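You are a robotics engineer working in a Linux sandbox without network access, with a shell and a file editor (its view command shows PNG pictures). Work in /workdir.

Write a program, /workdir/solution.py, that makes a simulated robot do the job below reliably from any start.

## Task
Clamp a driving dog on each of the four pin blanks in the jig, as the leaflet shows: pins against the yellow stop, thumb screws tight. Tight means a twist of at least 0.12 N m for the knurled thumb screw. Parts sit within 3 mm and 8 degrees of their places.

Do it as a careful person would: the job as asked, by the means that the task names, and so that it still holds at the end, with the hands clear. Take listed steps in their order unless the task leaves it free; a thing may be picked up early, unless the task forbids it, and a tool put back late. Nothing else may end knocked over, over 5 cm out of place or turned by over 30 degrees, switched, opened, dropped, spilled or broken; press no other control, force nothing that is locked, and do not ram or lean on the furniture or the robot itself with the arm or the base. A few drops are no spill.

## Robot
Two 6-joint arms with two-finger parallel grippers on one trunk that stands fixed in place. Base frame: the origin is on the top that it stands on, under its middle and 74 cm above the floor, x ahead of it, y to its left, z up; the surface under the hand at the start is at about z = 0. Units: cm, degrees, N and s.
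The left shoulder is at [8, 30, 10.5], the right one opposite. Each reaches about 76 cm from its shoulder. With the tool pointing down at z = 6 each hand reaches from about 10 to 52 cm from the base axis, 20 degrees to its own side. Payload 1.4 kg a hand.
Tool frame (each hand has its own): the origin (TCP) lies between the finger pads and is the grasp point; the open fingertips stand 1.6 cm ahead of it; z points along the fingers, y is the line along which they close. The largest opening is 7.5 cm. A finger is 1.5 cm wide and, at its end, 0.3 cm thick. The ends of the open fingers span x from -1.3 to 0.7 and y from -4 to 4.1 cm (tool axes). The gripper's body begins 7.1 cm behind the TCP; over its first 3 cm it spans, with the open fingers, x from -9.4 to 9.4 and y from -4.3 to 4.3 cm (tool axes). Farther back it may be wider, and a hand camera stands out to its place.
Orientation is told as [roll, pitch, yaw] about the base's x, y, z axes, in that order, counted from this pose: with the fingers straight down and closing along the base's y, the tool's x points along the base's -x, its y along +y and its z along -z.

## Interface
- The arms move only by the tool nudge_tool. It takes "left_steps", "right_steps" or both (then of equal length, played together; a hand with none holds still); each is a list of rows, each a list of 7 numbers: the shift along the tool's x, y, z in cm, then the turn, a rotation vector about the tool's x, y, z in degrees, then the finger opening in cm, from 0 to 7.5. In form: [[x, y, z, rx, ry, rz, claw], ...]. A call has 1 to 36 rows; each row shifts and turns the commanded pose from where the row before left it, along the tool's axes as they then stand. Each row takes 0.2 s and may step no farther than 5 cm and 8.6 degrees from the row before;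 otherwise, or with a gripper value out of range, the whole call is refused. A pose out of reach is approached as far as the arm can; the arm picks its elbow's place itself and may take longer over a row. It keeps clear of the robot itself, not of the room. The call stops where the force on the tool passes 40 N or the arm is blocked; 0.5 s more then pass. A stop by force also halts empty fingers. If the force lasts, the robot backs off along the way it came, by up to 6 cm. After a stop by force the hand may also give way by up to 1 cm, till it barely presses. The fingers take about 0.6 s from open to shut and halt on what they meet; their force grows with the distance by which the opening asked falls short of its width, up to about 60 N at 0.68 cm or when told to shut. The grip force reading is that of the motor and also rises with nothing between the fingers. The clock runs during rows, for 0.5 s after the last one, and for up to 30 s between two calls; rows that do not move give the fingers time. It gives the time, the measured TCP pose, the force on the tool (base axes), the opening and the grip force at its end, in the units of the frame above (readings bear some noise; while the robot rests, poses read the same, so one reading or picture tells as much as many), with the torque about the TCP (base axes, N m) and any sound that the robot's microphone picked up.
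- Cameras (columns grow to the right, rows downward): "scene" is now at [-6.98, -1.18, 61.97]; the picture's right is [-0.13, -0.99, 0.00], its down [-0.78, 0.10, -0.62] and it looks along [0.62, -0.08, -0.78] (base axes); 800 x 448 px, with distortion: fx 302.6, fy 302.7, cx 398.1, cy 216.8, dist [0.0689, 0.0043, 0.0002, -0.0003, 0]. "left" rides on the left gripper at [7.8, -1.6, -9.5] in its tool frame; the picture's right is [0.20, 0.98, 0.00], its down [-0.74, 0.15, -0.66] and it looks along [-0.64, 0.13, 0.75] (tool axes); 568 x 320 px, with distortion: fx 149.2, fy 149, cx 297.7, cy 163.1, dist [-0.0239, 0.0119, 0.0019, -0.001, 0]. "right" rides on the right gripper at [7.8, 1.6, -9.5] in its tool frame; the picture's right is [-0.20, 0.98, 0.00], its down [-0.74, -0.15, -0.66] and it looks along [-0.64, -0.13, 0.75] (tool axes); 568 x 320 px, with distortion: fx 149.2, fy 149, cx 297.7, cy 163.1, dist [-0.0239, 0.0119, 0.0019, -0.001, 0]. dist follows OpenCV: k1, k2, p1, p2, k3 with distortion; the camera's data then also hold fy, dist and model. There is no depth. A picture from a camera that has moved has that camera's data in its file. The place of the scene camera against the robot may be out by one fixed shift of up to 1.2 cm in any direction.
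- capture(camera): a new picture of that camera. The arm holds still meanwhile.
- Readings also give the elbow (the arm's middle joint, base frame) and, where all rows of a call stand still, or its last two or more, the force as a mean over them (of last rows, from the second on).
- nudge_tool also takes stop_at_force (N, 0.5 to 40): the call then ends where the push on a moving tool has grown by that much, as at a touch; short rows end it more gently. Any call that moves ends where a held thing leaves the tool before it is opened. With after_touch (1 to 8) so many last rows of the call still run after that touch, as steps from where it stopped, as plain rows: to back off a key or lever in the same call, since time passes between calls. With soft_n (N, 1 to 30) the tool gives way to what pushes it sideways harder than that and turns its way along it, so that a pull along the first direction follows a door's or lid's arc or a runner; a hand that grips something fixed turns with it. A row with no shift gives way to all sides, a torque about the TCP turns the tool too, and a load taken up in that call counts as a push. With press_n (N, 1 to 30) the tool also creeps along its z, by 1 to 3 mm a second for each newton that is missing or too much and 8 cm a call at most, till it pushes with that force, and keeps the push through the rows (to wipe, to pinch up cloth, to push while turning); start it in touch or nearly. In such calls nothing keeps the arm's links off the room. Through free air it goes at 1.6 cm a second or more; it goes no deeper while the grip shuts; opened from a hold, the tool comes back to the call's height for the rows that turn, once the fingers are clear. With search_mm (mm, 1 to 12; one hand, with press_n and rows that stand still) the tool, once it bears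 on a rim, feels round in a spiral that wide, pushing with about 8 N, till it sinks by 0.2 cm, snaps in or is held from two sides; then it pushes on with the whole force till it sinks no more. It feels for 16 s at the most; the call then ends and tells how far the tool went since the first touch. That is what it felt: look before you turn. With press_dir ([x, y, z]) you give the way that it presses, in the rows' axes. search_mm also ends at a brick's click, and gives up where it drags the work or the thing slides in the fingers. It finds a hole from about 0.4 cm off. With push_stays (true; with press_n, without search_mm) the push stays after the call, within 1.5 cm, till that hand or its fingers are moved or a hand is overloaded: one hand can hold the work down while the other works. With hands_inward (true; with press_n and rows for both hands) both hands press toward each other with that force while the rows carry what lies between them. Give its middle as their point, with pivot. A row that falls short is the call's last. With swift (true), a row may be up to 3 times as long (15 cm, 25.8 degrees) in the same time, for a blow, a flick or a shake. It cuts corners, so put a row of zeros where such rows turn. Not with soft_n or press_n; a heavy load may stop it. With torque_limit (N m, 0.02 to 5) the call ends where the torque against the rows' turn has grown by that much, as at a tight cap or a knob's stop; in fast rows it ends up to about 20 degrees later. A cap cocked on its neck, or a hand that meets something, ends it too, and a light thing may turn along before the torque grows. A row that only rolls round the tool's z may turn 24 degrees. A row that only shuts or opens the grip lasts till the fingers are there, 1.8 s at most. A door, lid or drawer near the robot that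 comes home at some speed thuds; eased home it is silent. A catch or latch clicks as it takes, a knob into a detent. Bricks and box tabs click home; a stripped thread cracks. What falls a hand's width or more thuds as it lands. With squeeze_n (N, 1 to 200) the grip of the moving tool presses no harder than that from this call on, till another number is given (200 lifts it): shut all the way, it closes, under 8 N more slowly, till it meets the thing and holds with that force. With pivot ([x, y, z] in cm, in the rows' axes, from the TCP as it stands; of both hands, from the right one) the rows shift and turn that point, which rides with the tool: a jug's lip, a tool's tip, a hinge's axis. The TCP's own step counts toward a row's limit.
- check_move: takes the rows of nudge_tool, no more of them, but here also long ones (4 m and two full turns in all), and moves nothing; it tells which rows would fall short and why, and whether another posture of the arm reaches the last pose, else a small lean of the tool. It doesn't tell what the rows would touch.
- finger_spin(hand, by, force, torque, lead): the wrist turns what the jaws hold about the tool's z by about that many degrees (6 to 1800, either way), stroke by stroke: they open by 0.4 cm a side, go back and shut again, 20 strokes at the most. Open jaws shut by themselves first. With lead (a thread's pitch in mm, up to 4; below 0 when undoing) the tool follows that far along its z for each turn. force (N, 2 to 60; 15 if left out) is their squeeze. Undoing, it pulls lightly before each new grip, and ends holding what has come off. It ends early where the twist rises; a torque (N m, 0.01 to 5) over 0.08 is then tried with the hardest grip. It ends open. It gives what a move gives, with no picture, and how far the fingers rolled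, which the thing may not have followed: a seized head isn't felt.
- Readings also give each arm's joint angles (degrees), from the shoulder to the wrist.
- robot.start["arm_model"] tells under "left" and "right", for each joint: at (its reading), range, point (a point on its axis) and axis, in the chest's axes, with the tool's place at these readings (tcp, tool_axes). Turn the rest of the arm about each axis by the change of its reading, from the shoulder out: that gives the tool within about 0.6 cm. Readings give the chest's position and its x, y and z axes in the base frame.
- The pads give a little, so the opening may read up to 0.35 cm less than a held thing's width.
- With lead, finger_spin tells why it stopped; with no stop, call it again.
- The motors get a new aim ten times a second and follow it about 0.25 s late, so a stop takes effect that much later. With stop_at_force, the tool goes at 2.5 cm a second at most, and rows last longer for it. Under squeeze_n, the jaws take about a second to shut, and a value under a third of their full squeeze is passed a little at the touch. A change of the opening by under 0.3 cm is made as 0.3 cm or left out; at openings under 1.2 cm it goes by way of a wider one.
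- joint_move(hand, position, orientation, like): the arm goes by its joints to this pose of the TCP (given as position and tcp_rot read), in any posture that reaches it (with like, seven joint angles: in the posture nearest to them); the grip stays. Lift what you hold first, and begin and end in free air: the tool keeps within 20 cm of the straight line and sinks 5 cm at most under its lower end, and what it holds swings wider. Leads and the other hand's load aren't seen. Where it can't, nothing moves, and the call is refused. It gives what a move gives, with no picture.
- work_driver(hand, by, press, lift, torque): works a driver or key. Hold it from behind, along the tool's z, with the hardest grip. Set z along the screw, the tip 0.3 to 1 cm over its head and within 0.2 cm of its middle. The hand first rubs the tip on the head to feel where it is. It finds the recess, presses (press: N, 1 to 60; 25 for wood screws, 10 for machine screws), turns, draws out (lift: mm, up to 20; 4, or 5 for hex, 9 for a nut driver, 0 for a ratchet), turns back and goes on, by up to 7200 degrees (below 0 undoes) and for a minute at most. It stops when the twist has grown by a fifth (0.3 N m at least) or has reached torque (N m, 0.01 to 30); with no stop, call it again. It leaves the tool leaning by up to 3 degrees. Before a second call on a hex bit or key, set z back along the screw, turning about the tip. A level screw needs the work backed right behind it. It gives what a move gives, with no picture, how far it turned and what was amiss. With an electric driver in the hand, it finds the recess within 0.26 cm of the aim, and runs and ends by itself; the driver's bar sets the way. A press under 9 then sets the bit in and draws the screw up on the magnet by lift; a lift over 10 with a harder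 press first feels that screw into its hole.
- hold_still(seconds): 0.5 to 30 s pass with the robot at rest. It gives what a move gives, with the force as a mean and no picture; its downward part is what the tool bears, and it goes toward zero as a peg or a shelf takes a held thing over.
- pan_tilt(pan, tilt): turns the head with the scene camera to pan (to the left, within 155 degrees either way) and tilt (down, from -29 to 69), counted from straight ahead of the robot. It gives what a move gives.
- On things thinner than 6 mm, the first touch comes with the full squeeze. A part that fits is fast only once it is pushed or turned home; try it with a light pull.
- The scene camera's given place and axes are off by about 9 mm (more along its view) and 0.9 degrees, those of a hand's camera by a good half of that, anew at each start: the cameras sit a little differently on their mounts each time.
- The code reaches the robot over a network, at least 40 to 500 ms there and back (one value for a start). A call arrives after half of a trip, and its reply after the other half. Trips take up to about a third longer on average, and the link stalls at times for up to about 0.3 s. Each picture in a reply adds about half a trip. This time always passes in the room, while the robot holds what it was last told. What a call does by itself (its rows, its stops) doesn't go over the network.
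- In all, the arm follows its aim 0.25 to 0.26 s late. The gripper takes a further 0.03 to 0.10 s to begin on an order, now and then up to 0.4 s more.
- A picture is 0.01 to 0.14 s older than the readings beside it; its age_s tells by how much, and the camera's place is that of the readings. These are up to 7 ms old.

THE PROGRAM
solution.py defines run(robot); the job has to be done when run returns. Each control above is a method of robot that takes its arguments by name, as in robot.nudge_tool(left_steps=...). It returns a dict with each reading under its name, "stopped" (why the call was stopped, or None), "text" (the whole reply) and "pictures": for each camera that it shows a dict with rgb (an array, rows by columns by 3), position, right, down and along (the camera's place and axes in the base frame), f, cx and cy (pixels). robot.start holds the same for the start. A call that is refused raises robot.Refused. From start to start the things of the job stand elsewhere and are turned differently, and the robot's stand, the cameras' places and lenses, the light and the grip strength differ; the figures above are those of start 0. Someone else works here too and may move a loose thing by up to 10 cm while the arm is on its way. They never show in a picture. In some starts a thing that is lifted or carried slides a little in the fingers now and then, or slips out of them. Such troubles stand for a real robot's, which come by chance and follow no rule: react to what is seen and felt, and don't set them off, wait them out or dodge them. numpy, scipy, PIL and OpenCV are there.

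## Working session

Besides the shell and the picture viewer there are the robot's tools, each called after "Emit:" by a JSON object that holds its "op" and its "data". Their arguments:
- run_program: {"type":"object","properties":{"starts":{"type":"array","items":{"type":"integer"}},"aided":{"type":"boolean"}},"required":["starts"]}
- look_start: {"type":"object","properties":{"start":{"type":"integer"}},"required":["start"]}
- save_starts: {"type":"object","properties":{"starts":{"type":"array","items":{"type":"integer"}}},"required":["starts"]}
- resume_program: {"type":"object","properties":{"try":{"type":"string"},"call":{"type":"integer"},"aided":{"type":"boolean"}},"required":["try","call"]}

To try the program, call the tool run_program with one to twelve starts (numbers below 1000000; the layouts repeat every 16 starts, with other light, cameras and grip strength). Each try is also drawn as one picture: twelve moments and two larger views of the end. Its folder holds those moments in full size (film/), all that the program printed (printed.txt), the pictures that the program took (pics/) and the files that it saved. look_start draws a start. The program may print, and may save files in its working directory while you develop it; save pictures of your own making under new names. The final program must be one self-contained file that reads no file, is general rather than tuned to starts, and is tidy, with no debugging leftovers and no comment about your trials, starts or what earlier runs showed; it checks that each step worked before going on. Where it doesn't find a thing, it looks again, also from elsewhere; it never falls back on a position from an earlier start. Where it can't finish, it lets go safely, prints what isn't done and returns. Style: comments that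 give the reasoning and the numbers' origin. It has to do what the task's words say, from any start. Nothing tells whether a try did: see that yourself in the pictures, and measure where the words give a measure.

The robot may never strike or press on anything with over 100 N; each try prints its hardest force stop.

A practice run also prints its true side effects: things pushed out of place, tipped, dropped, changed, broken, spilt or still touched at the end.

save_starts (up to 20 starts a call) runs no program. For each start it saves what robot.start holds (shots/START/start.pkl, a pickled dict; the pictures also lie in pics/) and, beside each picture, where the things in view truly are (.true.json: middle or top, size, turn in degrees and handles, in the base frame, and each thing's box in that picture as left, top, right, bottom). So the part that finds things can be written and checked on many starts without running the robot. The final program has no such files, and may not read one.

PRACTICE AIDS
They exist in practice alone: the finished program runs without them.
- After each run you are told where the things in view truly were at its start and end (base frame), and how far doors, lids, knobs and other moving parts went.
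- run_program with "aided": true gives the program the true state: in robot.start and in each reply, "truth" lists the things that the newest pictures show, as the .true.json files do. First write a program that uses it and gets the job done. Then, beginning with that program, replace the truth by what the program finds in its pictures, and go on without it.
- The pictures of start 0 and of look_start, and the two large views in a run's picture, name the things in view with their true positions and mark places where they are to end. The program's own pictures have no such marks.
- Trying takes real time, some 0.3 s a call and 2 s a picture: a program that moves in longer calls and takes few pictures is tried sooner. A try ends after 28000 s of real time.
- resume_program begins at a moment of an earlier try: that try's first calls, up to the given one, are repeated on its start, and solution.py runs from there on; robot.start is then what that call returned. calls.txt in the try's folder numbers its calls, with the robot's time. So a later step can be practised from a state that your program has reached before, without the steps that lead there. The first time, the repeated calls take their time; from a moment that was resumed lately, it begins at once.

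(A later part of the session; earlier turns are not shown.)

```bash
cd /workdir; cat src/g_arm.py src/h_room.py src/i_grasp.py
```

```text
# ---------------------------------------------------------------------------------- the arms

def camera_pose(picture):
    axes = np.c_[picture['right'], picture['down'], picture['along']]
    return frame(picture['position'], Rotation.from_matrix(axes).as_matrix())


def finger_shape(width):
    """The fingers' outline as their own camera sees it."""
    tip, toe, knee, hip = (.49, .08, 1.61), (.6, .29, 1.52), (.66, .76, -1.31), (.7, 1.92, -4.2)
    heel, back = (-.73, .08, 1.62), (-4, .08, -2.88)
    lines = [(tip, toe), (toe, knee), (knee, hip)] + [(heel, tip), (back, heel)] * (width > 4.4)
    shape, seen = Shape(), np.array([1., 0, -1])
    for side in (-1, 1):
        for ends in (np.array(lines) + (0, width / 2, 0)) * (1, side, 1):
            shape.edges.append((*ends, seen, seen, False))
    shape.lumps.append(np.zeros((1, 4)))
    return shape.done()


# How far a command must lead each joint to move it down and up, at first; each move refines it.
LEAD = np.outer((-1, 1), (.45, 1.05, 1.05, .95, .7, .7))
# Friction grows with the load on a joint. The lead's factor with no load, and for each unit of it:
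IDLE, LOADED = np.array([1, .15, .1, .85, 1, 1]), np.array([0, .85, .95, 1.3, 0, 0])
BACK = 4.5  # an empty hand comes and goes along its fingers, from this far


class Arm:
    """An arm with its camera: where it truly is, and how to get it where it should be."""

    def __init__(self, robot, belief, side):
        self.robot, self.belief, self.side = robot, belief, side
        self.chain = Chain(robot.start, side)
        # The readings miss a zero offset, play in the gears and sag under the hand's weight in
        # each joint, and a small shift and tilt of the whole arm. The sizes were measured by
        # looking at the jig from many postures.
        self.offset = belief.add([1.2] * 6)
        self.play = belief.add([.03, .02, .02, .02, .03, .03])
        self.sag = belief.add([0, .3, .4, .7, 1, 2])
        belief.x[self.play], belief.x[self.sag] = (.13, .03, .01, .02, .04, .04), (0, .3, 0, 1.3, 1.9, 2.5)
        self.stand = Thing(belief, 'stand', belief, frame(self.chain.base), (.2, .2, .2, .7, .9, 0))
        self.lean = np.zeros(6)  # which end of its play each joint is at, from -1 to 1
        self.q, self.held = None, None
        self.read(robot.start)
        self.aim, self.rest = self.reading, self.q  # the commanded pose, and the same in angles
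        mount = inv(self.reading) @ camera_pose(robot.start['pictures'][side])
        self.eye = Thing(belief, 'camera', self, mount, [.45] * 3 + [.5] * 3)
        self.fingers = Thing(belief, 'fingers', self)
        self.claw = min(self.width, 7.5)
        self.lead = LEAD

    def read(self, reply):
        axes = Rotation.from_euler('xyz', reply[self.side + '_tcp_rot'], degrees=True).as_matrix()
        self.reading = frame(reply[self.side + '_position'], axes) @ DOWNWARD
        self.width, self.twist = reply[self.side + '_width'], reply[self.side + '_moment'][2]
        # The angles come in tenths of a degree, nearly a millimetre at the hand. The position
        # comes ten times finer, so it is used to sharpen them.
        q = np.array(reply[self.side + '_joint angles'])[JOINTS]
        trust = np.repeat((5., 1.), 3)
        slopes = self.chain.jacobian(q) * trust[:, None]
        miss = gap(self.chain.tool(q), self.reading) * trust
        self.note(q + np.linalg.solve(slopes.T @ slopes + np.eye(6), slopes.T @ miss))

    def note(self, q):
        """Follows the joints through their play; the error model ages as they move."""
        if self.q is not None:
            play = np.maximum(abs(self.belief.x[self.play]), .03)
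            self.lean = np.clip(self.lean + (q - self.q) / play, -1, 1)
            # No weight holds the base joint at one end of its play, so it is the least sure.
            self.loosen(np.minimum(np.sqrt(abs(q - self.q)) * (.1, .025, .025, .025, .03, .025), .15))
        self.q, self.load = q, self.weight(q)

    def loosen(self, spread):
        self.belief.loosen(self.offset, spread)

    def weight(self, q):
        """The lever of the hand's weight about each joint, in units of 30 cm."""
        points, axes, tool = self.chain.joints(q)
        return (np.cross(apply(tool, (-4, 0, -10)) - points, -UP) * axes).sum(1) / 30

    def error(self, lean, load):
        x = self.belief.x
        return x[self.offset] - x[self.play] * lean + x[self.sag] * load

    def angles(self):
        """The joints' true angles."""
        return self.q + self.error(self.lean, self.load)

    def footing(self):
        """What turns poses that the chain gives into true ones."""
        return self.stand.pose() @ frame(-self.chain.base)

    def pose(self):
        return self.footing() @ self.chain.tool(self.angles())

    def unknowns(self):
        return np.r_[self.offset, self.play, self.sag, self.stand.index]

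    def solve(self, poses):
        return self.chain.solve(inv(self.footing()) @ poses)

    def margin(self, postures):
        """Degrees left to the nearest limit. The limits hold for the readings, not the true angles."""
        return self.chain.margin(postures - self.error(0, self.load))

    def behind(self, pose, back=BACK):
        """The pose drawn back along the fingers, as far as the joints' limits allow."""
        poses = line(pose, pose @ shift(z=-back), 9)
        return poses[max(np.cumprod(self.margin(self.solve(poses)) > 1).sum() - 1, 0)]

    def balls(self, postures, hand):
        centres, radii = self.chain.balls(postures, hand)
        return apply(self.footing(), centres), radii

    def hand(self, width, camera=True):
        """The hand's balls at an opening."""
        balls = HAND_BALLS[:, :4].copy()
        balls[:, 1] += HAND_BALLS[:, 4] * width / 2
        if camera:
            eye = self.eye.local()
            balls = np.r_[balls, [[*apply(eye, (0, 0, -.9)), 1.6], [3, eye[1, 3] / 2, -11, 1.2]]]
        return balls

    def send(self, commands, **options):
        """Sends joint commands as rows of tool steps, keeping exact track of the commanded pose."""
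        rows = []
        commands = np.clip(commands, self.chain.low + .2, self.chain.high - .2)
        for aim in self.chain.tool(commands):
            count = int(max(norm(gap(self.aim, aim).reshape(2, 3)) / (4.95, 8.4))) + 1
            for part in line(self.aim, aim, count):
                row = np.rint(gap(self.aim, part) * np.repeat((100, 10), 3)) / np.repeat((100, 10), 3)
                rows.append([*row.tolist(), float(self.claw)])
                self.aim = self.aim @ step(row)
        self.rest = commands[-1]
        for k in range(0, len(rows), 36):
            reply = self.robot.nudge_tool(**{self.side + '_steps': rows[k:k + 36]}, **options)
            if reply['stopped'] or 'out of reach' in reply['text']:
                self.read(reply)
                self.aim, self.rest = self.reading, self.q
                self.resync()
                if reply['stopped'] or abs(self.q - commands[-1]).max() > 4 or rows[k + 36:]:
                    raise Stopped(f"{self.side} arm: {reply['stopped'] or 'out of reach'}")
        return reply

    def resync(self):
        """Sets the commanded pose anew, by a move to where the hand stands."""
        place = self.reading[:3, 3].tolist()
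        axes = Rotation.from_matrix((self.reading @ DOWNWARD)[:3, :3]).as_euler('xyz', degrees=True)
        like = np.insert(self.q, 2, 0).tolist()
        with suppress(self.robot.Refused):
            reply = self.robot.joint_move(hand=self.side, position=place, orientation=axes.tolist(), like=like)
            self.aim, self.rest = self.reading, self.q
            self.read(reply)

    def check(self, postures):
        if self.margin(np.array(postures)).min() < -5:
            raise Trouble(f'that is out of reach of the {self.side} arm')

    def move(self, postures, hold=1, free=True, **options):
        """Leads the joints through true postures, one a row, and returns how far each fell short.

        A joint moves only while its command leads it by more than its friction takes, so the
        command runs ahead of each moving joint. In the last row it drops back, or the joint
        would creep on. In free air, what the joints fall short by corrects the lead.
        """
        self.check(postures)
        at, lean, way = self.angles(), self.lean, np.zeros(6)
        begin, command, commands, readings = self.q, self.rest, [], []
        for goal in postures:
            moving = abs(goal - at) > .03
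            way = np.where(moving, np.sign(goal - at), way)
            at, lean = np.where(moving, goal, at), np.where(moving, way, lean)
            load = self.weight(goal)
            readings.append(at - self.error(lean, load))
            leads = self.lead * (IDLE + LOADED * abs(load))
            lead = np.where(way > 0, leads[1], leads[0])
            command = np.where(moving, readings[-1] + lead, command)
            commands.append(command)
        rest = np.where(way == 0, command, readings[-1] + .3 * lead + .7 * leads.mean(0))
        reply = self.send(commands + [command] * hold + [rest], **options)
        for q in readings[:-1]:
            self.note(q)
        self.read(reply)
        short = (readings[-1] - self.q) * abs(way)
        if free:
            stuck = (abs(self.q - begin) < .04) & (short * way > 0)
            change = np.clip(.5 * short + .06 * way * stuck, -.25, .25)
            self.lead = np.clip(self.lead + change * np.array([way < 0, way > 0]), LEAD - 1, LEAD + 1)
            if abs(short).max() > .7:  # close to its own body, the robot shifts the command without a word
                self.resync()
        return short

    def glide(self, path, pace=1., **options):
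        """Follows a chain of postures at an even speed, starting and ending gently."""
        self.check(path)
        path = np.r_[[self.angles()], path]
        tools = self.chain.tool(path)
        steps = np.array([norm(gap(a, b).reshape(2, 3)) for a, b in zip(tools, tools[1:])])
        # Near a stretched elbow the large joints race, which the robot takes for a blow.
        steps = np.c_[steps / (4.2, 7), abs(np.diff(path[:, 1:3], axis=0)) / 5]
        effort = np.r_[0, np.cumsum(steps.max(1) + 1e-6)] / pace
        count = int(effort[-1] + 1.8)
        speeds = np.minimum(np.minimum(np.arange(count) + 1, count - np.arange(count)), 2)
        marks = np.cumsum(speeds) / speeds.sum() * effort[-1]
        return self.move(np.transpose([np.interp(marks, effort, joint) for joint in path.T]), **options)

    def straight(self, goal, pace=.3, **options):
        """Takes the tool to a pose along a straight line."""
        return self.glide(self.solve(line(self.pose(), goal, 8)), pace, **options)

    def lift(self, height):
        """Raises the tool straight up or, at the end of the arm's reach, by the shoulder alone."""
        goal = shift(z=height) @ self.pose()
        path = self.solve(line(self.pose(), goal, 8))
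        self.glide(path if self.margin(path).min() > -2 else [self.posture_for((0, 0, 0), goal[:3, 3], [1])], .2)

    def posture_for(self, point, target, joints):
        """The posture that brings a point of the tool nearest to a target by these joints alone."""
        q, target = self.angles(), apply(inv(self.footing()), target)
        for _ in range(4):
            points, axes, tool = self.chain.joints(q)
            tip = apply(tool, point)
            levers = np.radians(np.cross(axes, tip - points))[joints].T
            rows = [2] if len(joints) == 1 else [0, 1, 2]  # one joint alone only sets the height
            q[joints] += np.linalg.lstsq(levers[rows], (target - tip)[rows], rcond=.05)[0]
        return q

    def place_of(self, point, q):
        return apply(self.footing() @ self.chain.tool(q), point)

    def trim(self, point, target, within, level=False):
        """Lines a point of the tool up with a target, and returns the miss that is left.

        Each joint slips in jerks of some 0.2 degrees. That is 2 mm for the large ones but under
        1 mm for the wrist, so the wrist does the aiming. The shoulder moves the hand almost
        straight up and down. It only follows if level is asked for; otherwise the aim is at
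        the spot where the point will arrive once the shoulder alone lowers it.
        """
        begin = self.angles()
        for attempt in range(10):
            q = self.angles()
            miss = self.place_of(point, self.posture_for(point, target, [1])) - target
            high = level and abs(self.place_of(point, q)[2] - target[2]) > 1.5 * within
            if norm(miss) < within * (1 + attempt / 15) and not high or attempt == 9:
                return norm(miss)
            upright = self.pose()[2, 2] < -.45  # a level tool's wrist cannot move it outward
            goal = self.posture_for(point, target, [1, 3 if upright else 2, 4])
            goal = np.where(abs(goal - q) > (9, 0, .6 * within, 1.2 * within, 1.5 * within, 9), goal, q)
            if not high:
                goal[1] = q[1]
            goal = np.clip(goal, begin - 3, begin + 3)  # more would mean that the hand is held up
            self.move([goal], hold=int(abs(goal - q).max() > .25))

    def relax(self):
        """Takes the push off whatever the hand touches."""
        self.read(self.send([self.q + self.lead.mean(0)] * 2))

    def grip(self, squeeze):
        """Shuts the fingers with a force and returns the opening they come to rest at."""
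        self.claw = 0
        self.read(self.send([self.rest] * 4, squeeze_n=squeeze))
        return self.width

    def open(self, width):
        self.held = None
        for _ in range(2):
            if self.claw != width or abs(self.width - width) > .5:
                self.claw = width
                # While a push bends the wrist by 3 degrees, the robot calls its pose out of reach.
                with suppress(Stopped):
                    self.read(self.send([self.rest] * 2))


# ---------------------------------------------------------------------------- keeping clear

FAR = 4.  # clearances beyond this are all the same
LEVERS = np.array([.75, .75, .6, .42, .3, .17])  # cm that the hand moves for a degree of each joint
TUCKED = (-28, 126, 80, 90)  # shoulder, elbow and wrist with the hand drawn in to 13 cm

BEARINGS = np.array([turn(z=yaw)[:2, 0] for yaw in range(0, 360, 15)]).T


def extent(centres, radii):
    """How far a set of balls reaches toward each bearing."""
    return (centres[..., :2] @ BEARINGS + radii[:, None]).max(-2)


def apart(a, a_radii, b, b_radii):
    """The least gap between two sets of balls, for each of many postures."""
    squares = norm(a)[..., None] ** 2 + norm(b)[:, None] ** 2 - 2 * a @ b.transpose(0, 2, 1)
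    return (np.sqrt(abs(squares)) - a_radii[:, None] - b_radii).min((1, 2))


class Room:
    """What one arm has to keep clear of, and ways through it."""

    def __init__(self, bench, arm, width, skip=(), alone=False, loaded=False):
        self.arm, self.hand, self.open_to = arm, arm.hand(width), bench.open_to()
        if loaded and arm.held:
            balls = PART_BALLS[arm.held.kind]
            self.hand = np.r_[self.hand, np.c_[apply(arm.held.local(), balls[:, :3]), balls[:, 3]]]
        self.outer = (self.hand[:, 3] > .6) | (self.hand[:, 2] > 1)
        # The leaflet is light and only roughly known, and the robot stops well short of itself.
        self.solids = []
        for thing in bench.things:
            if thing.known() and thing not in skip and thing is not arm.held:
                pose, pad = thing.pose(), 1.5 * (thing is bench.leaflet)
                self.solids += [(pose @ middle, half, round_, pad) for middle, half, round_ in thing.shape.bounds]
        self.balls = MAST + (0, 0, 0, 2)
        for other in bench.arms:
            if other is not arm:
                centres, radii = other.balls(other.angles(), other.hand(other.width)[::3])
                self.balls = np.r_[self.balls, np.c_[centres, radii + 5][:2 if alone else None]]
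        self.middles = np.array([pose[:3, 3] for pose, *_ in self.solids]).reshape(-1, 3)
        self.extents = np.array([abs(pose[:3, :3]) @ half + pad for pose, half, _, pad in self.solids]).reshape(-1, 3)

    def clearance(self, postures, floor=0.):
        """The least distance from the arm to anything, for each posture."""
        centres, radii = self.arm.balls(postures, self.hand)
        links = len(LINK_BALLS)
        least = np.minimum((centres[:, links:, 2] - radii[links:]).min(1) - floor, FAR)
        least = np.minimum(least, apart(centres[:, 2:], radii[2:], self.balls[None, :, :3], self.balls[:, 3]))
        # The robot keeps the hand off its own arm by the readings, up to 0.7 cm beyond these balls.
        # That gap is known exactly, so it counts threefold.
        own = self.arm.chain.balls(postures - self.arm.error(0, self.arm.load), self.hand[self.outer])[0]
        least = np.minimum(least, 3 * apart(own[:, links:], self.hand[self.outer, 3], own[:, :6], radii[:6] + .7))
        low, high = (centres - radii[:, None]).min(1) - FAR, (centres + radii[:, None]).max(1) + FAR
        for (pose, half, round_, pad), middle, extent in zip(self.solids, self.middles, self.extents):
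            near = np.flatnonzero(((low < middle + extent) & (high > middle - extent)).all(1))
            which, ball = np.nonzero(centres[near, :, 2] - radii < middle[2] + extent[2] + FAR)
            if len(which):
                out = abs((centres[near[which], ball] - middle) @ pose[:3, :3])
                if round_:
                    out[:, 0], out[:, 1] = norm(out[:, :2]), 0
                out -= half
                np.minimum.at(least, near[which],
                              norm(np.maximum(out, 0)) + np.minimum(out.max(1), 0) - radii[ball] - pad)
        return least

    def beyond(self, postures, limit):
        return (extent(*self.arm.balls(postures, self.hand)) - limit).max(1)

    def route(self, goal):
        """Postures that lead to the goal well clear of everything.

        The ends may lie in tight spots; the clearance asked for grows with the distance from them.
        The floor is raised by the height of a store that may not have been seen. A wall may stand
        wherever nothing is known to be, so the arm swings out no farther than the ends need.
        """
        ends = np.array([self.arm.angles(), goal])
        tight = self.clearance(ends, 3)
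        limit = np.maximum(self.open_to, extent(*self.arm.balls(ends, self.hand)).max(0))
        for wanted, growth, slack in ((3.3, .25, .3), (2.2, .12, .3), (1.2, .05, 1), (.6, 0, 8)):
            def lack(postures):
                away = norm((postures[:, None] - ends) * LEVERS)
                needed = np.minimum((tight - .15 + growth * away).min(1), wanted)
                return np.maximum(needed - self.clearance(postures, 3), self.beyond(postures, limit) - slack)

            way = between(*ends)
            if lack(way).max() > 0:
                way = shortest_way(np.r_[ends, self.waypoints(ends)], lack)
            if way is not None:
                return way
        raise Trouble(f'no clear way for the {self.arm.side} arm')

    def waypoints(self, ends):
        """Random postures about the straight way, mostly higher, and some with the hand drawn in."""
        rng = np.random.default_rng(0)
        share = np.clip(rng.uniform(-.3, 1.3, (600, 1)), 0, 1)
        nodes = ends[0] + share * (ends[1] - ends[0])
        spread = rng.uniform(.1, 1, share.shape) ** 2 * np.full(6, 30)
        nodes[::4, 1:5], spread[::4] = TUCKED, (8, 5, 5, 5, 5, 35)
        nodes += rng.normal((0, -.5, 0, 0, 0, 0), 1, nodes.shape) * spread
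        return nodes[self.arm.margin(nodes) > 3]


def between(a, b):
    return np.linspace(a, b, int(norm((b - a) * LEVERS) / 1.5) + 3)[1:]


def shortest_way(nodes, lack):
    """The shortest way from the first posture to the second by way of the others, or None.

    lack tells how much clearance postures are short of. Legs are checked only once they are wanted.
    """
    nodes = np.r_[nodes[:2], nodes[2:][lack(nodes[2:]) <= 0]]
    lengths = norm((nodes[:, None] - nodes) * LEVERS) + 1e-6
    costs, checked = lengths + 4, set()
    for _ in range(150):
        before, chain = dijkstra(costs, indices=0, return_predecessors=True)[1], [1]
        while chain[0] > 0:
            chain.insert(0, before[chain[0]])
        if chain[0] < 0:
            break
        legs = {(a, b): between(nodes[a], nodes[b]) for a, b in zip(chain, chain[1:])}
        for leg in legs.keys() - checked:
            short = lack(legs[leg])
            if short.max() <= 0:
                checked.add(leg)
                continue
            # Other legs that pass close to the same spot would fail there too.
            away = norm((nodes - legs[leg][short.argmax()]) * LEVERS)[:, None] ** 2
            along = np.clip((away - away.T) / (2 * lengths) + lengths / 2, 0, lengths)
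            passing = away - along * ((away - away.T) / lengths + lengths - along)
            costs[passing < (1.6 * short.max()) ** 2] = costs[leg] = 0
        if checked.issuperset(legs):
            return np.concatenate(list(legs.values()))
    return None
# --------------------------------------------------------------------------- choosing a grasp

# Where a loose part can be held by its tail or shank, as (distance below its origin, turn about that).
STEMS = {'dog': [(down, yaw) for down in (2.7, 3.5) for yaw in range(0, 180, 15)], 'screw': [(1.6, 0)], 'pin': []}


def grips(kind, loose=False):
    """The ways to hold a part, as (tool pose in the part's frame, width held, opening, cost).

    The tool may lean about the line along which it closes; upright is best, since the camera
    then looks down the way that the part will go. A loose part may have to be taken from any
    side, and by the fingers' very ends or corners, as there is no room under it.
    """
    options, most = [], 180 if loose else 67.5
    ends = [(shift(x, 0, -depth), 6 * abs(x - .1) + 1) for x, depth in ((.1, 1.25), (-.25, 1.3), (.5, 1.3))] * loose
    for lean in np.arange(-most, most + 1, 7.5):
        tilted, cost = DOWNWARD @ turn(y=lean), (lean / 35) ** 2
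        options += [(shift(z=-down) @ turn(z=yaw) @ tilted @ end, .6, 1.7, 30 + more)
                    for down, yaw in STEMS[kind] for end, more in ends[:2]]
        if kind == 'dog':
            # Flat pads on the ring's faces square it up; the tips stay above the jig's cheeks.
            options.append((turn(z=90) @ tilted @ shift(.2, 0, -1.2), 1.38, 2.5, cost))
            options += [(turn(x=roll) @ tilted @ end, 3.4, 4.5, cost + more + 3 + abs(roll) / 15)
                        for roll in (-30, -15, 0, 15, 30) for end, more in [(shift(.1, 0, -.8), 0)] + ends]
        elif kind == 'screw':
            # The tips reach just past the head's underside, which is 5 mm above the block.
            options += [(tilted @ end, 2 * HEAD_RADIUS, 3.2, cost + more)
                        for end, more in [(shift(.1, 0, -1), 0), (shift(.1, 0, -1.25), .75)] + ends[1:]]
        elif abs(lean) < 70:
            # A pin is best held in the middle; its end is for when nothing else is within reach.
            options += [(shift(along) @ tilted @ end, 2 * PIN_RADIUS, 2.3, cost + more + (along / 2) ** 2)
                        for along in (-6.2, -2.4, -1.6, -.8, 0, .8, 1.6, 2.4, 6.2)
                        for end, more in [(shift(.1, 0, -1), 0)] + ends]
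    return options


def twins(kind):
    """The turns that leave a part looking the same, and the cost of each."""
    if kind == 'dog':
        return [(turn(z=yaw), 0) for yaw in (0, 180)]
    if kind == 'screw':
        return [(turn(z=yaw), 0) for yaw in range(0, 360, 10)]
    return [(turn(z=yaw) @ turn(x=roll), (roll / 30) ** 2) for yaw in (0, 180) for roll in range(-63, 64, 9)]


def grasp_costs(room, place, turns, holds, path=(), spare=0., back=BACK):
    """The cost of having a part at a place, for each hold (rows) and each of its turns (columns).

    The hand must get there along its fingers, and also have room with the part at the poses in path.
    """
    arm = room.arm
    tools, *carried = [pose @ np.array([t for t, _ in turns]) @ holds[:, None] for pose in (place, *path)]
    ways = [tools, tools @ shift(z=-back / 2), tools @ shift(z=-back), *carried]
    postures = arm.solve(np.array(ways))
    margin = arm.margin(postures).min(0)
    cost = np.where(margin > 3, 6 / np.maximum(margin, 3) + [c for _, c in turns], np.inf)
    # A wrist bent far aside aims coarsely; a stretched elbow swings wide for a small step.
    cost += np.nan_to_num(((postures[0, ..., 4] - 90) / 45) ** 2 + (30 / postures[0, ..., 2]) ** 2)
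    least = np.full(cost.shape, FAR)
    for way, needed in zip(postures, [.15, .25, .6] + [.15 + (way - place)[2, 3] / 10 for way in path]):
        fine = np.isfinite(cost)
        if fine.any():
            least[fine] = np.minimum(least[fine], room.clearance(way[fine]) - needed - spare)
            cost[least < 0] = np.inf
    return cost + 2 * np.exp(-abs(least) / .25)


def snapped(kind, width):
    """How shutting fingers move a part: to their middle, and square to their pads."""
    def snap(pose):
        axis, closing = pose[:3, 2 if kind == 'screw' or width < 1 else 0], np.array([0., 1, 0])
        flat = kind == 'dog' and 1 < width < 2
        goal = closing * np.sign(axis[1]) if flat else unit(axis * (1, 0, 1))
        swing = np.cross(axis, goal)
        axes = turn(*unit(swing) * angle(axis, goal))[:3, :3] @ pose[:3, :3]
        squared = [axes[0], axes[2]] if flat else [np.cross(goal, closing) @ axes]
        fixed = [np.r_[axes[1], 0, 0, 0]] + [np.r_[0, 0, 0, v] for v in squared]
        return frame(pose[:3, 3] * (1, 0, 1), axes), np.array(fixed)
    return snap
```

```bash
cd /workdir; cat src/j_bench.py src/k_eyes.py src/l_hand.py
```

```text
# --------------------------------------------------------------------------- finding the things

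ON_TABLE = np.array([1, 1, .03, .05, .05, 5])  # a thing that stands flat can only slide and turn
IN_STORE = {'dog': (.05, .05, .03, 1, 1, 3), 'pin': (.15, .06, .03, 0, .2, .6),
            'screw': (.05, .05, .03, 1.5, 1.5, 0)}
SYMMETRY = {'jig': 360, 'leaflet': 360, 'dog block': 180, 'pin rest': 180, 'screw block': 90}
MAST = np.array([(0, 0, 1, 6.3), (-1, 0, 6, 4.5)] + [(-z / 4, 0, z, 3.3) for z in range(10, 45, 4)])


class Bench:
    """The robot and the things before it, as far as they are known."""

    def __init__(self, robot):
        self.robot, self.belief, self.dice = robot, Belief(), np.random.default_rng(0)
        belief = self.belief
        self.arms = [Arm(robot, belief, side) for side in ('left', 'right')]
        head = Thing(belief, 'head', belief, spread=[.6] * 3 + [0] * 3)
        self.overhead = Thing(belief, 'camera', head, spread=[.5, .5, .8, .6, .6, .6])
        self.jig, self.leaflet = Thing(belief, 'jig'), Thing(belief, 'leaflet')
        self.stores = {kind: Thing(belief, name) for kind, name in STORES.items()}
        self.parts = {kind: [Thing(belief, kind, store, place, IN_STORE[kind]) for place in PLACES[kind]]
                      for kind, store in self.stores.items()}
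        self.things = [self.jig, self.leaflet, *self.stores.values(), *sum(self.parts.values(), [])]
        # No wall stands where the arms were at first, nor within elbow room of their bases.
        self.unwalled = [extent(*arm.balls(arm.angles(), arm.hand(arm.width))) for arm in self.arms]
        self.unwalled.append(extent(np.array([arm.chain.base for arm in self.arms]), np.full(2, 16)))

    def open_to(self):
        """How far toward each bearing there is no wall. Walls aren't sought in the pictures."""
        places = [thing.pose()[:2, 3] for thing in (self.jig, *self.stores.values()) if thing.known()]
        return np.max(self.unwalled + [place @ BEARINGS + 5 for place in places], 0)

    def group(self, thing):
        """The thing and the parts that rest on it."""
        return [thing] + [part for part in self.things if part.parent is thing]

    def view(self, arm=None, picture=None):
        """A new picture from an arm's camera or, with no arm, from the head's."""
        name = arm.side if arm else 'scene'
        picture = picture or self.robot.capture(camera=name)['pictures'][name]
        if not arm:
            self.overhead.nominal = camera_pose(picture)
        centres, radii = [MAST[:, :3]], [MAST[:, 3]]
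        for other in self.arms:
            c, r = other.balls(other.angles(), other.hand(other.width, other is not arm))
            if other is arm:  # its own hand is known to the pixel, and its links are behind it
                c, r = np.delete(c, range(7, 14), 0), np.delete(r, range(7, 14)) + .17
            centres.append(c)
            radii.append(r + (other is not arm))
        balls = np.concatenate(centres), np.concatenate(radii)
        return View(picture, arm.eye if arm else self.overhead, self.things, balls)

    def find(self, thing, view):
        """Seeks a thing that stands on the table all over a picture; tells whether it was found."""
        before = thing.parent and thing.local()
        group, kind = self.group(thing), thing.kind
        thing.parent = None
        doubt, yaws = np.zeros(TABLE.shape[:2]), [(yaw, 0) for yaw in range(0, SYMMETRY[kind], 6)]
        for other in (self.jig, *self.stores.values()):
            if other.known():
                middle, half, _ = other.shape.hull
                doubt += 9 * (abs(apply(inv(other.pose() @ middle), TABLE)) < half + 3)[..., :2].all(2)
        if before is not None:  # it is moved by 10 cm at most, and its last parts don't tell its turn
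            doubt += .15 * ramp(norm(TABLE - before[:3, 3]), 12, 25)
            heading = gap(np.eye(4), before)[5]
            yaws = [(heading + yaw, min(abs(yaw) / 300, .1)) for yaw in range(-180, 180, 6)]
        marks = pattern(kind, [part.nominal for part in group[1:]])
        spread, best = ON_TABLE * (1 if thing is self.jig or len(group) == 5 else 2), None
        for _, (score, place) in zip(range(3), TopView(view).candidates(marks, yaws, doubt)):
            if score < .15 or best and score < .7 * best[2]:
                break
            # Four dogs stand in a square, but their block and their rings are not square.
            for pose in (place, place @ turn(z=90))[:1 + (kind == 'dog block' and len(group) == 5)]:
                thing.put(self.belief, pose, spread)
                fit = view.fit(group)
                # Clutter can pass either test, but it doesn't do well in both.
                likely = fit.count > 60 and fit.quality + min(score, .5) > 1.05
                if likely and (not best or fit.merit() > best[0].merit()):
                    best = fit, pose, score
        if best:
            thing.put(self.belief, best[1], ON_TABLE * (9, 9, 1, 1, 1, 4))
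            view.accept(thing, best[0])
        elif before is None:
            thing.parent = None
        else:
            thing.put(self.belief, before, ON_TABLE)
        return bool(best)
# ------------------------------------------------------------------------ looking and moving

# The share of an outline's points that lie on edges. Chance alone gives up to 0.25 at a given
# place, and up to 0.45 at the best place that a search can find. A store that has been moved
# still matches in part where it was, so it must do somewhat better than a small part.
SEEN, STILL_THERE, FOUND = .33, .4, .5
# Hands drawn in, as (distance from the arm's base, height, lean of the fingers from straight down).
LOOKOUTS, UPRIGHT = [(18, 18, 15), (25, 22, 25)], (26, 60, 90)


class Worker(Bench):
    """Moves the arms about the bench and keeps the estimate true by looking."""

    def spot(self, view, thing, *spreads, group=None, doubted=None, found=FOUND):
        """Fits a thing where it is believed to be or, if that fits better, moved by a spread.

        With doubted, it is that arm's errors that are spread instead.
        """
        cov, best = self.belief.cov, None
        for k, spread in enumerate((0, *spreads)):
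            self.belief.cov = cov.copy()
            (doubted or thing).loosen(spread)
            fit = view.fit(group or [thing])
            merit = fit.merit() - k * (2 + .04 * fit.count)
            needed = found if k else SEEN if thing.kind in STORES else STILL_THERE
            if fit.quality > needed and (not best or merit > best[0]):
                best = merit, fit, self.belief.cov
            if fit.quality > .75:
                break
        self.belief.cov = best[2] if best else cov
        if best:
            view.accept(thing, best[1])

    def look(self, arm, picture=None):
        """A view from a hand. Its fingers tell how its camera sits on it."""
        view = self.view(arm, picture)
        if not arm.held:
            arm.fingers.shape = finger_shape(arm.width)
            self.spot(view, arm.fingers)
        return view

    def room(self, arm, **options):
        return Room(self, arm, max(arm.width, arm.claw), loaded=True, **options)

    def go(self, arm, posture):
        arm.check(posture)
        arm.glide(self.room(arm).route(posture))

    def stand_off(self, arm, pose):
        """A posture back from a pose that is safe while the arm may still be 2 cm wrong."""
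        poses = np.array([shift(z=up) @ pose @ shift(z=-back) for up in (0, 2, 4, 6) for back in (0, 2, 4, 6, 9)])
        postures = arm.solve(poses)
        worth = np.minimum(self.room(arm).clearance(np.nan_to_num(postures)), 3.5) - norm(poses[:, :3, 3] - pose[:3, 3]) / 10
        return postures[np.argmax(np.where(arm.margin(postures) > 3, worth, -99))]

    def folded(self, arm, folds):
        """The postures with the hand drawn in that are clear of all things and of any wall."""
        poses = [shift(*arm.chain.base[:2]) @ turn(z=yaw) @ shift(reach, 0, height) @ turn(y=-lean) @ DOWNWARD
                 for yaw in range(-100, 101, 10) for reach, height, lean in folds]
        postures, room = arm.solve(np.array(poses)), self.room(arm)
        postures = postures[arm.margin(postures) > 3]
        clearance = np.minimum(room.clearance(postures), 3.5 - room.beyond(postures, room.open_to))
        return postures[clearance >= min(3.5, clearance.max())]

    def park(self, arm, places):
        """Folds an arm away from the places where the other will work, which then stands 32 cm tall."""
        postures = np.r_[[arm.angles()], self.folded(arm, LOOKOUTS + [UPRIGHT])]
        away = arm.chain.tool(postures)[:, None, :3, 3] - np.array(places) * (1, 1, 0)
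        away[..., 2] = np.maximum(away[..., 2] - 32, 0)
        best = np.argmax(np.minimum(norm(away).min(1), 28) - norm((postures - arm.angles()) * LEVERS) / 10)
        if norm(postures[best] - postures[0]) > 5:
            self.go(arm, postures[best])

    def make_room(self, arm, *places):
        self.park(self.arms[arm is self.arms[0]], [self.heart(), *places])

    def lookouts(self):
        """Ever new views: from the head, from the hands, and with each arm folded in and swung about."""
        yield self.view()
        for arm in self.arms:
            yield self.look(arm)
        used = {arm: [] for arm in self.arms}
        for _ in range(4):
            for arm in sorted(self.arms, key=lambda arm: norm(arm.chain.base - self.heart())):
                postures = self.folded(arm, LOOKOUTS)
                swing = abs(postures[:, :1] - [arm.q[0], *used[arm]])
                fresh = (swing[:, 1:] > 25).all(1)
                if fresh.any():
                    self.go(arm, postures[fresh][swing[fresh, 0].argmin()])
                    used[arm].append(arm.q[0])
                    yield self.view()
                    yield self.look(arm)
        pan, tilt = self.robot.start['head pan, tilt']
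        for aside in (35, -35, 0):
            self.robot.pan_tilt(pan=pan + aside, tilt=tilt - abs(aside) / 3)
            yield self.view()

    def close_views(self, part, point, count):
        """Views of a spot where a part may be, from some 10 cm beyond the open fingers, each from another side."""
        draws = self.dice.uniform((-6, -5, -13, -25, -60, 0), (0, 5, -7, 25, 40, 360), (700, 6))
        poses = np.array([frame(point) @ turn(z=yaw) @ turn(aside, lean) @ DOWNWARD @ shift(*away)
                          for *away, aside, lean, yaw in draws])
        for arm in sorted(self.arms, key=lambda arm: norm(arm.chain.base - point)):
            postures, eyes = arm.solve(poses), (poses @ arm.eye.local())[:, :3, 3]
            fine = arm.margin(postures) > 5
            fine[fine] = self.room(arm, alone=True).clearance(postures[fine]) > 2
            hidden = blocked(point, eyes, [thing for thing in self.things if thing is not part], ~fine)
            poor = 60 * hidden + angle(eyes - point, UP) / 2 + 4 * norm(eyes - point)
            while fine.any() and count:
                self.make_room(arm, point)
                best = np.where(fine, poor + norm((postures - arm.angles()) * LEVERS) / 2, np.inf).argmin()
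                self.go(arm, postures[best])
                if not arm.held and self.room(arm).clearance(arm.angles()[None])[0] > 3:
                    arm.open(7.5)
                yield self.look(arm)
                fine &= angle(eyes - point, eyes[best] - point) > 28
                count -= 1

    def heart(self):
        return self.jig.pose()[:3, 3] if self.jig.known() else np.zeros(3)

    def seek(self, things):
        """Looks from one place after another till all these things are found."""
        things = list(things)
        for view in self.lookouts() if things else ():
            if not self.leaflet.known():
                self.find(self.leaflet, view)
            things = [thing for thing in things if not self.find(thing, view)]
            if not things:
                break
        if things:
            raise Trouble('not found: ' + ', '.join(thing.kind for thing in things))

    def survey(self):
        start = self.robot.start['pictures']
        for arm in self.arms:
            self.look(arm, start[arm.side])
        view = self.view(None, start['scene'])
        missing = [thing for thing in (self.jig, self.leaflet, *self.stores.values()) if not self.find(thing, view)]
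        if self.leaflet in missing:  # it is tall and easily toppled, so look farther out for it too
            missing.remove(self.leaflet)
            pan, tilt = self.robot.start['head pan, tilt']
            self.robot.pan_tilt(pan=pan, tilt=tilt - 20)
            self.find(self.leaflet, self.view())
            self.robot.pan_tilt(pan=pan, tilt=tilt)
        self.seek(missing)


# -------------------------------------------------------------------------- taking and putting

SQUEEZE = {'dog': 35, 'pin': 50, 'screw': 35}  # all steel; a pin held off its middle needs the most
NUDGED = np.array([.15, .15, .15, 3, 3, 3])
EMPTY = .25  # shut fingers read less than this only with nothing between them
TIPS = {'dog': TAIL, 'screw': SHANK}  # how far below its origin the end is that goes into a hole
LIFTS = {'dog': 4.5, 'pin': 2.5, 'screw': 2.8}  # enough to get a part out of any hole or notch
# The spots about a hole at which a tip is tried, along the camera's line of sight and across it.
FEELERS = ((0, 0), (.07, 0), (.15, 0), (-.08, 0), (0, 0), (.23, 0), (.05, .1), (.05, -.1),
           (-.17, 0), (.32, 0), (-.27, 0), (.04, 0))


class Grasp:
    """An arm's hold on a part: one of its grips, taken on one of its twins."""

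    def __init__(self, arm, part, grip, twin):
        self.arm, self.part, self.twin = arm, part, twin
        self.hold, self.width, self.opening = twin @ grip[0], grip[1], grip[2]


class Handler(Worker):
    """Takes parts from where they are and puts them into holes and notches."""

    def see_home(self, view, home):
        """Fits what a part rests on, or is to rest on. Of those only the stores can be moved."""
        arm, group = view.eye.parent, self.group(home)
        if home is self.belief:  # bare wood has no outline, but what stands on it has
            for thing in (self.jig, *self.stores.values(), self.leaflet):
                if thing.known():
                    self.spot(view, thing, group=self.group(thing))
        elif home.kind in STORES.values():
            if not (self.spot(view, home, ON_TABLE / 3, ON_TABLE * 2, group=group)
                    or self.spot(view, home, .4, 1.2, group=group, doubted=arm)):
                raise Missing(home)
        elif not self.spot(view, self.jig, .4, 1.2, doubted=arm) and view.fit([self.jig]).count > 150:
            raise Missing(self.jig)
        elif home is not self.jig:
            self.spot(view, home)

    def see_part(self, view, part, *spreads):
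        if part.kind not in STORES:
            self.see_home(view, part)
            return True
        self.see_home(view, part.parent)
        return self.spot(view, part, *spreads)

    def see_held(self, arm, home, refine=True):
        """Fits what the held part is being brought to, and then the part, which may have slid.

        The camera always sees the part from the same side and errs the same way, so more and
        more pictures would only pile that error up. Without refine, only a slide is taken in.
        """
        part, place = arm.held, arm.held.local()
        if arm.width < EMPTY:
            raise Trouble(f'the {part.kind} has slipped out')
        view = self.look(arm)
        self.see_home(view, home)
        view.explain(but=part)
        # A part can only slide and turn along the pads, and it is its weight that makes it slide.
        closing, down = np.array([0., 1, 0]), unit(-arm.pose()[2, :3] * (1, 0, 1))
        steps = steps_in(place, 1) @ np.transpose([
            [*down, 0, 0, 0], [*np.cross(closing, down), 0, 0, 0],
            [*np.radians(np.cross(closing, place[:3, 3])), *closing]])
        kept = self.belief.x.copy(), self.belief.cov.copy()
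        near = self.spot(view, part, steps * (.5, .04, 2), steps * (.6, .3, 8), found=SEEN) or Fit()
        if not refine and (norm(gap(place, part.local()).reshape(2, 3)) < (.15, 3)).all():
            self.belief.x, self.belief.cov = kept
        if near.quality < .62:
            self.seek_held(view, arm, near.merit())

    @staticmethod
    def seek_held(view, arm, merit):
        """Seeks the held part all over the pads. If it has slid far, the move has to be planned anew."""
        part, place = arm.held, arm.held.local()
        poses = [frame(place[:3, 3] + (0, 0, z)) @ turn(y=tilt) @ frame(axes=place[:3, :3])
                 for z in (0, .8, 1.6, 2.4) for tilt in range(-56, 57, 8)]
        shifts, spread = np.insert(patch(-1.5, 1.5, -.5, .5, .12), 1, 0, 1), (.2, .02, .2, .3, 6, .3)
        fit = view.trawl(part, arm, poses, shifts, spread, 10)[0]
        pose = arm.eye.local() @ fit.pose
        # Among so many poses, a wrong one can gain up to 8 edges on the right one by chance.
        if fit.merit() > merit + 9 and norm((pose - place)[:3, 3]) > .6:
            part.put(arm, pose, steps_in(pose, spread))
            view.accept(part, fit)
            raise Trouble(f'the {part.kind} has slid in the fingers')

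    def reach(self, grasp):
        """Brings the open fingers round the part, looking at it ever closer."""
        arm, part = grasp.arm, grasp.part

        def pose(back):
            return part.pose() @ grasp.hold @ shift(z=-back)

        arm.open(grasp.opening)
        if not norm((arm.solve(arm.behind(pose(0))) - arm.angles()) * LEVERS) < 10:
            self.go(arm, self.stand_off(arm, arm.behind(pose(0))))
            self.see_part(self.look(arm), part)
        self.go(arm, arm.solve(arm.behind(pose(0))))
        seen = self.see_part(self.look(arm), part)
        arm.straight(arm.behind(pose(0), 2.5))
        # The jig tells where its parts are, and the fingers will tell whether they are there.
        if not (self.see_part(self.look(arm), part) or seen or part.parent is self.jig):
            raise Missing(part)
        arm.straight(pose(0), .15)
        arm.trim(np.array([0, 0, 1.]), pose(-1)[:3, 3], .08, level=True)
        if norm((arm.pose() - pose(0))[:3] @ (0, 0, 1, 1)) > .3:
            raise Trouble(f'the fingers do not get round the {part.kind}')

    @staticmethod
    def squeeze(grasp, force):
        width = grasp.arm.grip(force)
        if not -.4 < width - grasp.width < .15:
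            grasp.arm.open(grasp.opening)
            raise Missing(grasp.part, f'is not where the fingers shut, to {width} cm')

    def clasp(self, grasp, force):
        arm, part = grasp.arm, grasp.part
        self.squeeze(grasp, force)
        part.pass_to(arm, (.03, .03, .03, .5, .5, .5), snapped(part.kind, grasp.width))
        arm.held = part

    def take(self, grasp):
        arm, home = grasp.arm, grasp.part.parent
        self.reach(grasp)
        self.clasp(grasp, SQUEEZE[grasp.part.kind])
        arm.lift(LIFTS[grasp.part.kind])
        if home is not self.belief:
            home.loosen(ON_TABLE * (.1, .1, 0, 0, 0, .1))  # it may have been dragged a little
        self.see_held(arm, home)

    def way_in(self, kind, place):
        """The poses, counted from a place, by which a part comes down to it."""
        if kind != 'pin':
            return np.array([inv(place) @ shift(z=LIFTS[kind] + .3) @ place])
        if min(norm((apply(place, (-PIN_HALF, 0, 0)) - arm.chain.base)[:2]) for arm in self.arms) > 9:
            return np.array([shift(z=3), shift(z=1.1)])
        # A shoulder overhangs the place of the pin's rear end, so that end goes in first, under it.
        return np.array([shift(-PIN_HALF, 0, .7) @ turn(y=-tilt) @ shift(PIN_HALF + ahead)
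                         for tilt, ahead in ((12, 3), (12, 0), (4, 0))])

    def bring(self, grasp, home, seat, way):
        """Carries the held part through poses near a seat on home, looking again at each.

        Returns the handiest twin of the seat.
        """
        arm, part = grasp.arm, grasp.part
        turns, place = [(t @ inv(grasp.twin), cost) for t, cost in twins(part.kind)], home.pose() @ seat
        cost = grasp_costs(Room(self, arm, grasp.opening), place, turns, inv(part.local())[None], place @ way, -.2)
        if not np.isfinite(cost.min()):
            raise Trouble(f'there is no room to put the {part.kind} down')
        twin = turns[cost.argmin()][0]

        def tool(offset):
            return home.pose() @ seat @ offset @ twin @ inv(part.local())

        self.go(arm, self.stand_off(arm, tool(way[0])))
        self.see_held(arm, home)
        self.go(arm, arm.solve(tool(way[0])))
        self.see_held(arm, home)
        for offset in way[1:]:
            arm.straight(tool(offset), .2)
            self.see_held(arm, home)
        return seat @ twin

    def probe(self, arm, home, mouth, aside):
        """Aims the held part's tip at the mouth of a hole, sinks it, and returns how deep it got."""
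        part, tip = arm.held, np.array([0, 0, -TIPS[arm.held.kind]])
        # The hover is the posture of first touch with the shoulder alone turned back.
        q = arm.solve(home.pose() @ mouth @ frame(-tip) @ inv(part.local()))
        point = apply(part.local(), tip)
        q[1] += .65 / (arm.place_of(point, q + (0, 1, 0, 0, 0, 0)) - arm.place_of(point, q))[2]
        arm.glide([q], .25)
        for _ in range(4):
            self.see_held(arm, home, refine=False)
            before, point, target = arm.q, apply(part.local(), tip), (home.pose() @ mouth)[:3, 3]
            arm.trim(point, target + aside, .035)
            if abs(arm.q - before).max() < .05:
                break
        arm.move(np.linspace(arm.angles(), arm.posture_for(point, target - .9 * UP, [1]), 6)[1:], hold=2, free=False)
        # An arm that bears on the rim bends by up to 5 mm, which its readings miss; a picture doesn't.
        with self.belief.trial(part):
            arm.loosen(.4)
            self.see_home(self.look(arm), home)
            return -apply(inv(home.pose() @ mouth) @ part.pose(), tip)[2]

    def caught(self, arm, dog):
        """Tries a screw with a light pull. If it has taken its thread, the dog rises with it."""
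        way = np.linspace(arm.angles(), arm.posture_for((0, 0, 0), arm.pose()[:3, 3] + .9 * UP, [1]), 5)
        arm.move(way[1:], hold=2, free=False)
        with self.belief.trial(dog):
            view = self.look(arm)
            self.see_home(view, self.jig)
            self.spot(view, dog, (.05, .05, .5, 2, 2, 2))
            risen = dog.local()[2, 3] > AXIS_HEIGHT + .2
        if risen:
            arm.move(way[-2::-1], hold=2, free=False)
        return risen

    def insert(self, grasp, home, seat, depth):
        """Puts the held dog or screw into a hole that takes so much of it, and lets go."""
        arm, part = grasp.arm, grasp.part
        seat = self.bring(grasp, home, seat, self.way_in(part.kind, home.pose() @ seat))
        mouth = seat @ shift(z=depth - TIPS[part.kind])
        # The camera is least sure along its own line of sight, so later tries feel along that.
        along = unit(arm.eye.pose()[:3, 2] * (1, 1, 0))
        across, needed = np.cross(UP, along), .55
        for x, y in FEELERS:
            sunk = self.probe(arm, home, mouth, x * along + y * across)
            if sunk > needed or home.kind == 'dog' and self.caught(arm, home):
                break
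            needed = min(needed, sunk + .5)  # a miss shows what the rim reads; a hit is 8 mm deeper
        else:
            raise Trouble(f'the {part.kind} does not find its hole')
        if depth > 1:
            arm.straight(shift(z=.1) @ home.pose() @ seat @ inv(part.local()), .15, free=False)
        arm.relax()

    def lay(self, grasp, home, seat):
        """Lowers the held part onto a seat: V blocks, notches or the table."""
        arm, part = grasp.arm, grasp.part
        seat = self.bring(grasp, home, seat, self.way_in(part.kind, home.pose() @ seat))
        arm.straight(shift(z=-.05) @ home.pose() @ seat @ inv(part.local()), .1, free=False)
        arm.relax()

    def let_go(self, grasp, home, seat, spread):
        """Leaves the part to settle on its seat, draws back, and tells whether it is seen there."""
        arm, part = grasp.arm, grasp.part
        arm.open(grasp.opening)
        part.put(home, seat, spread)
        arm.straight(arm.behind(arm.pose()))
        return self.see_part(self.look(arm), part)
```

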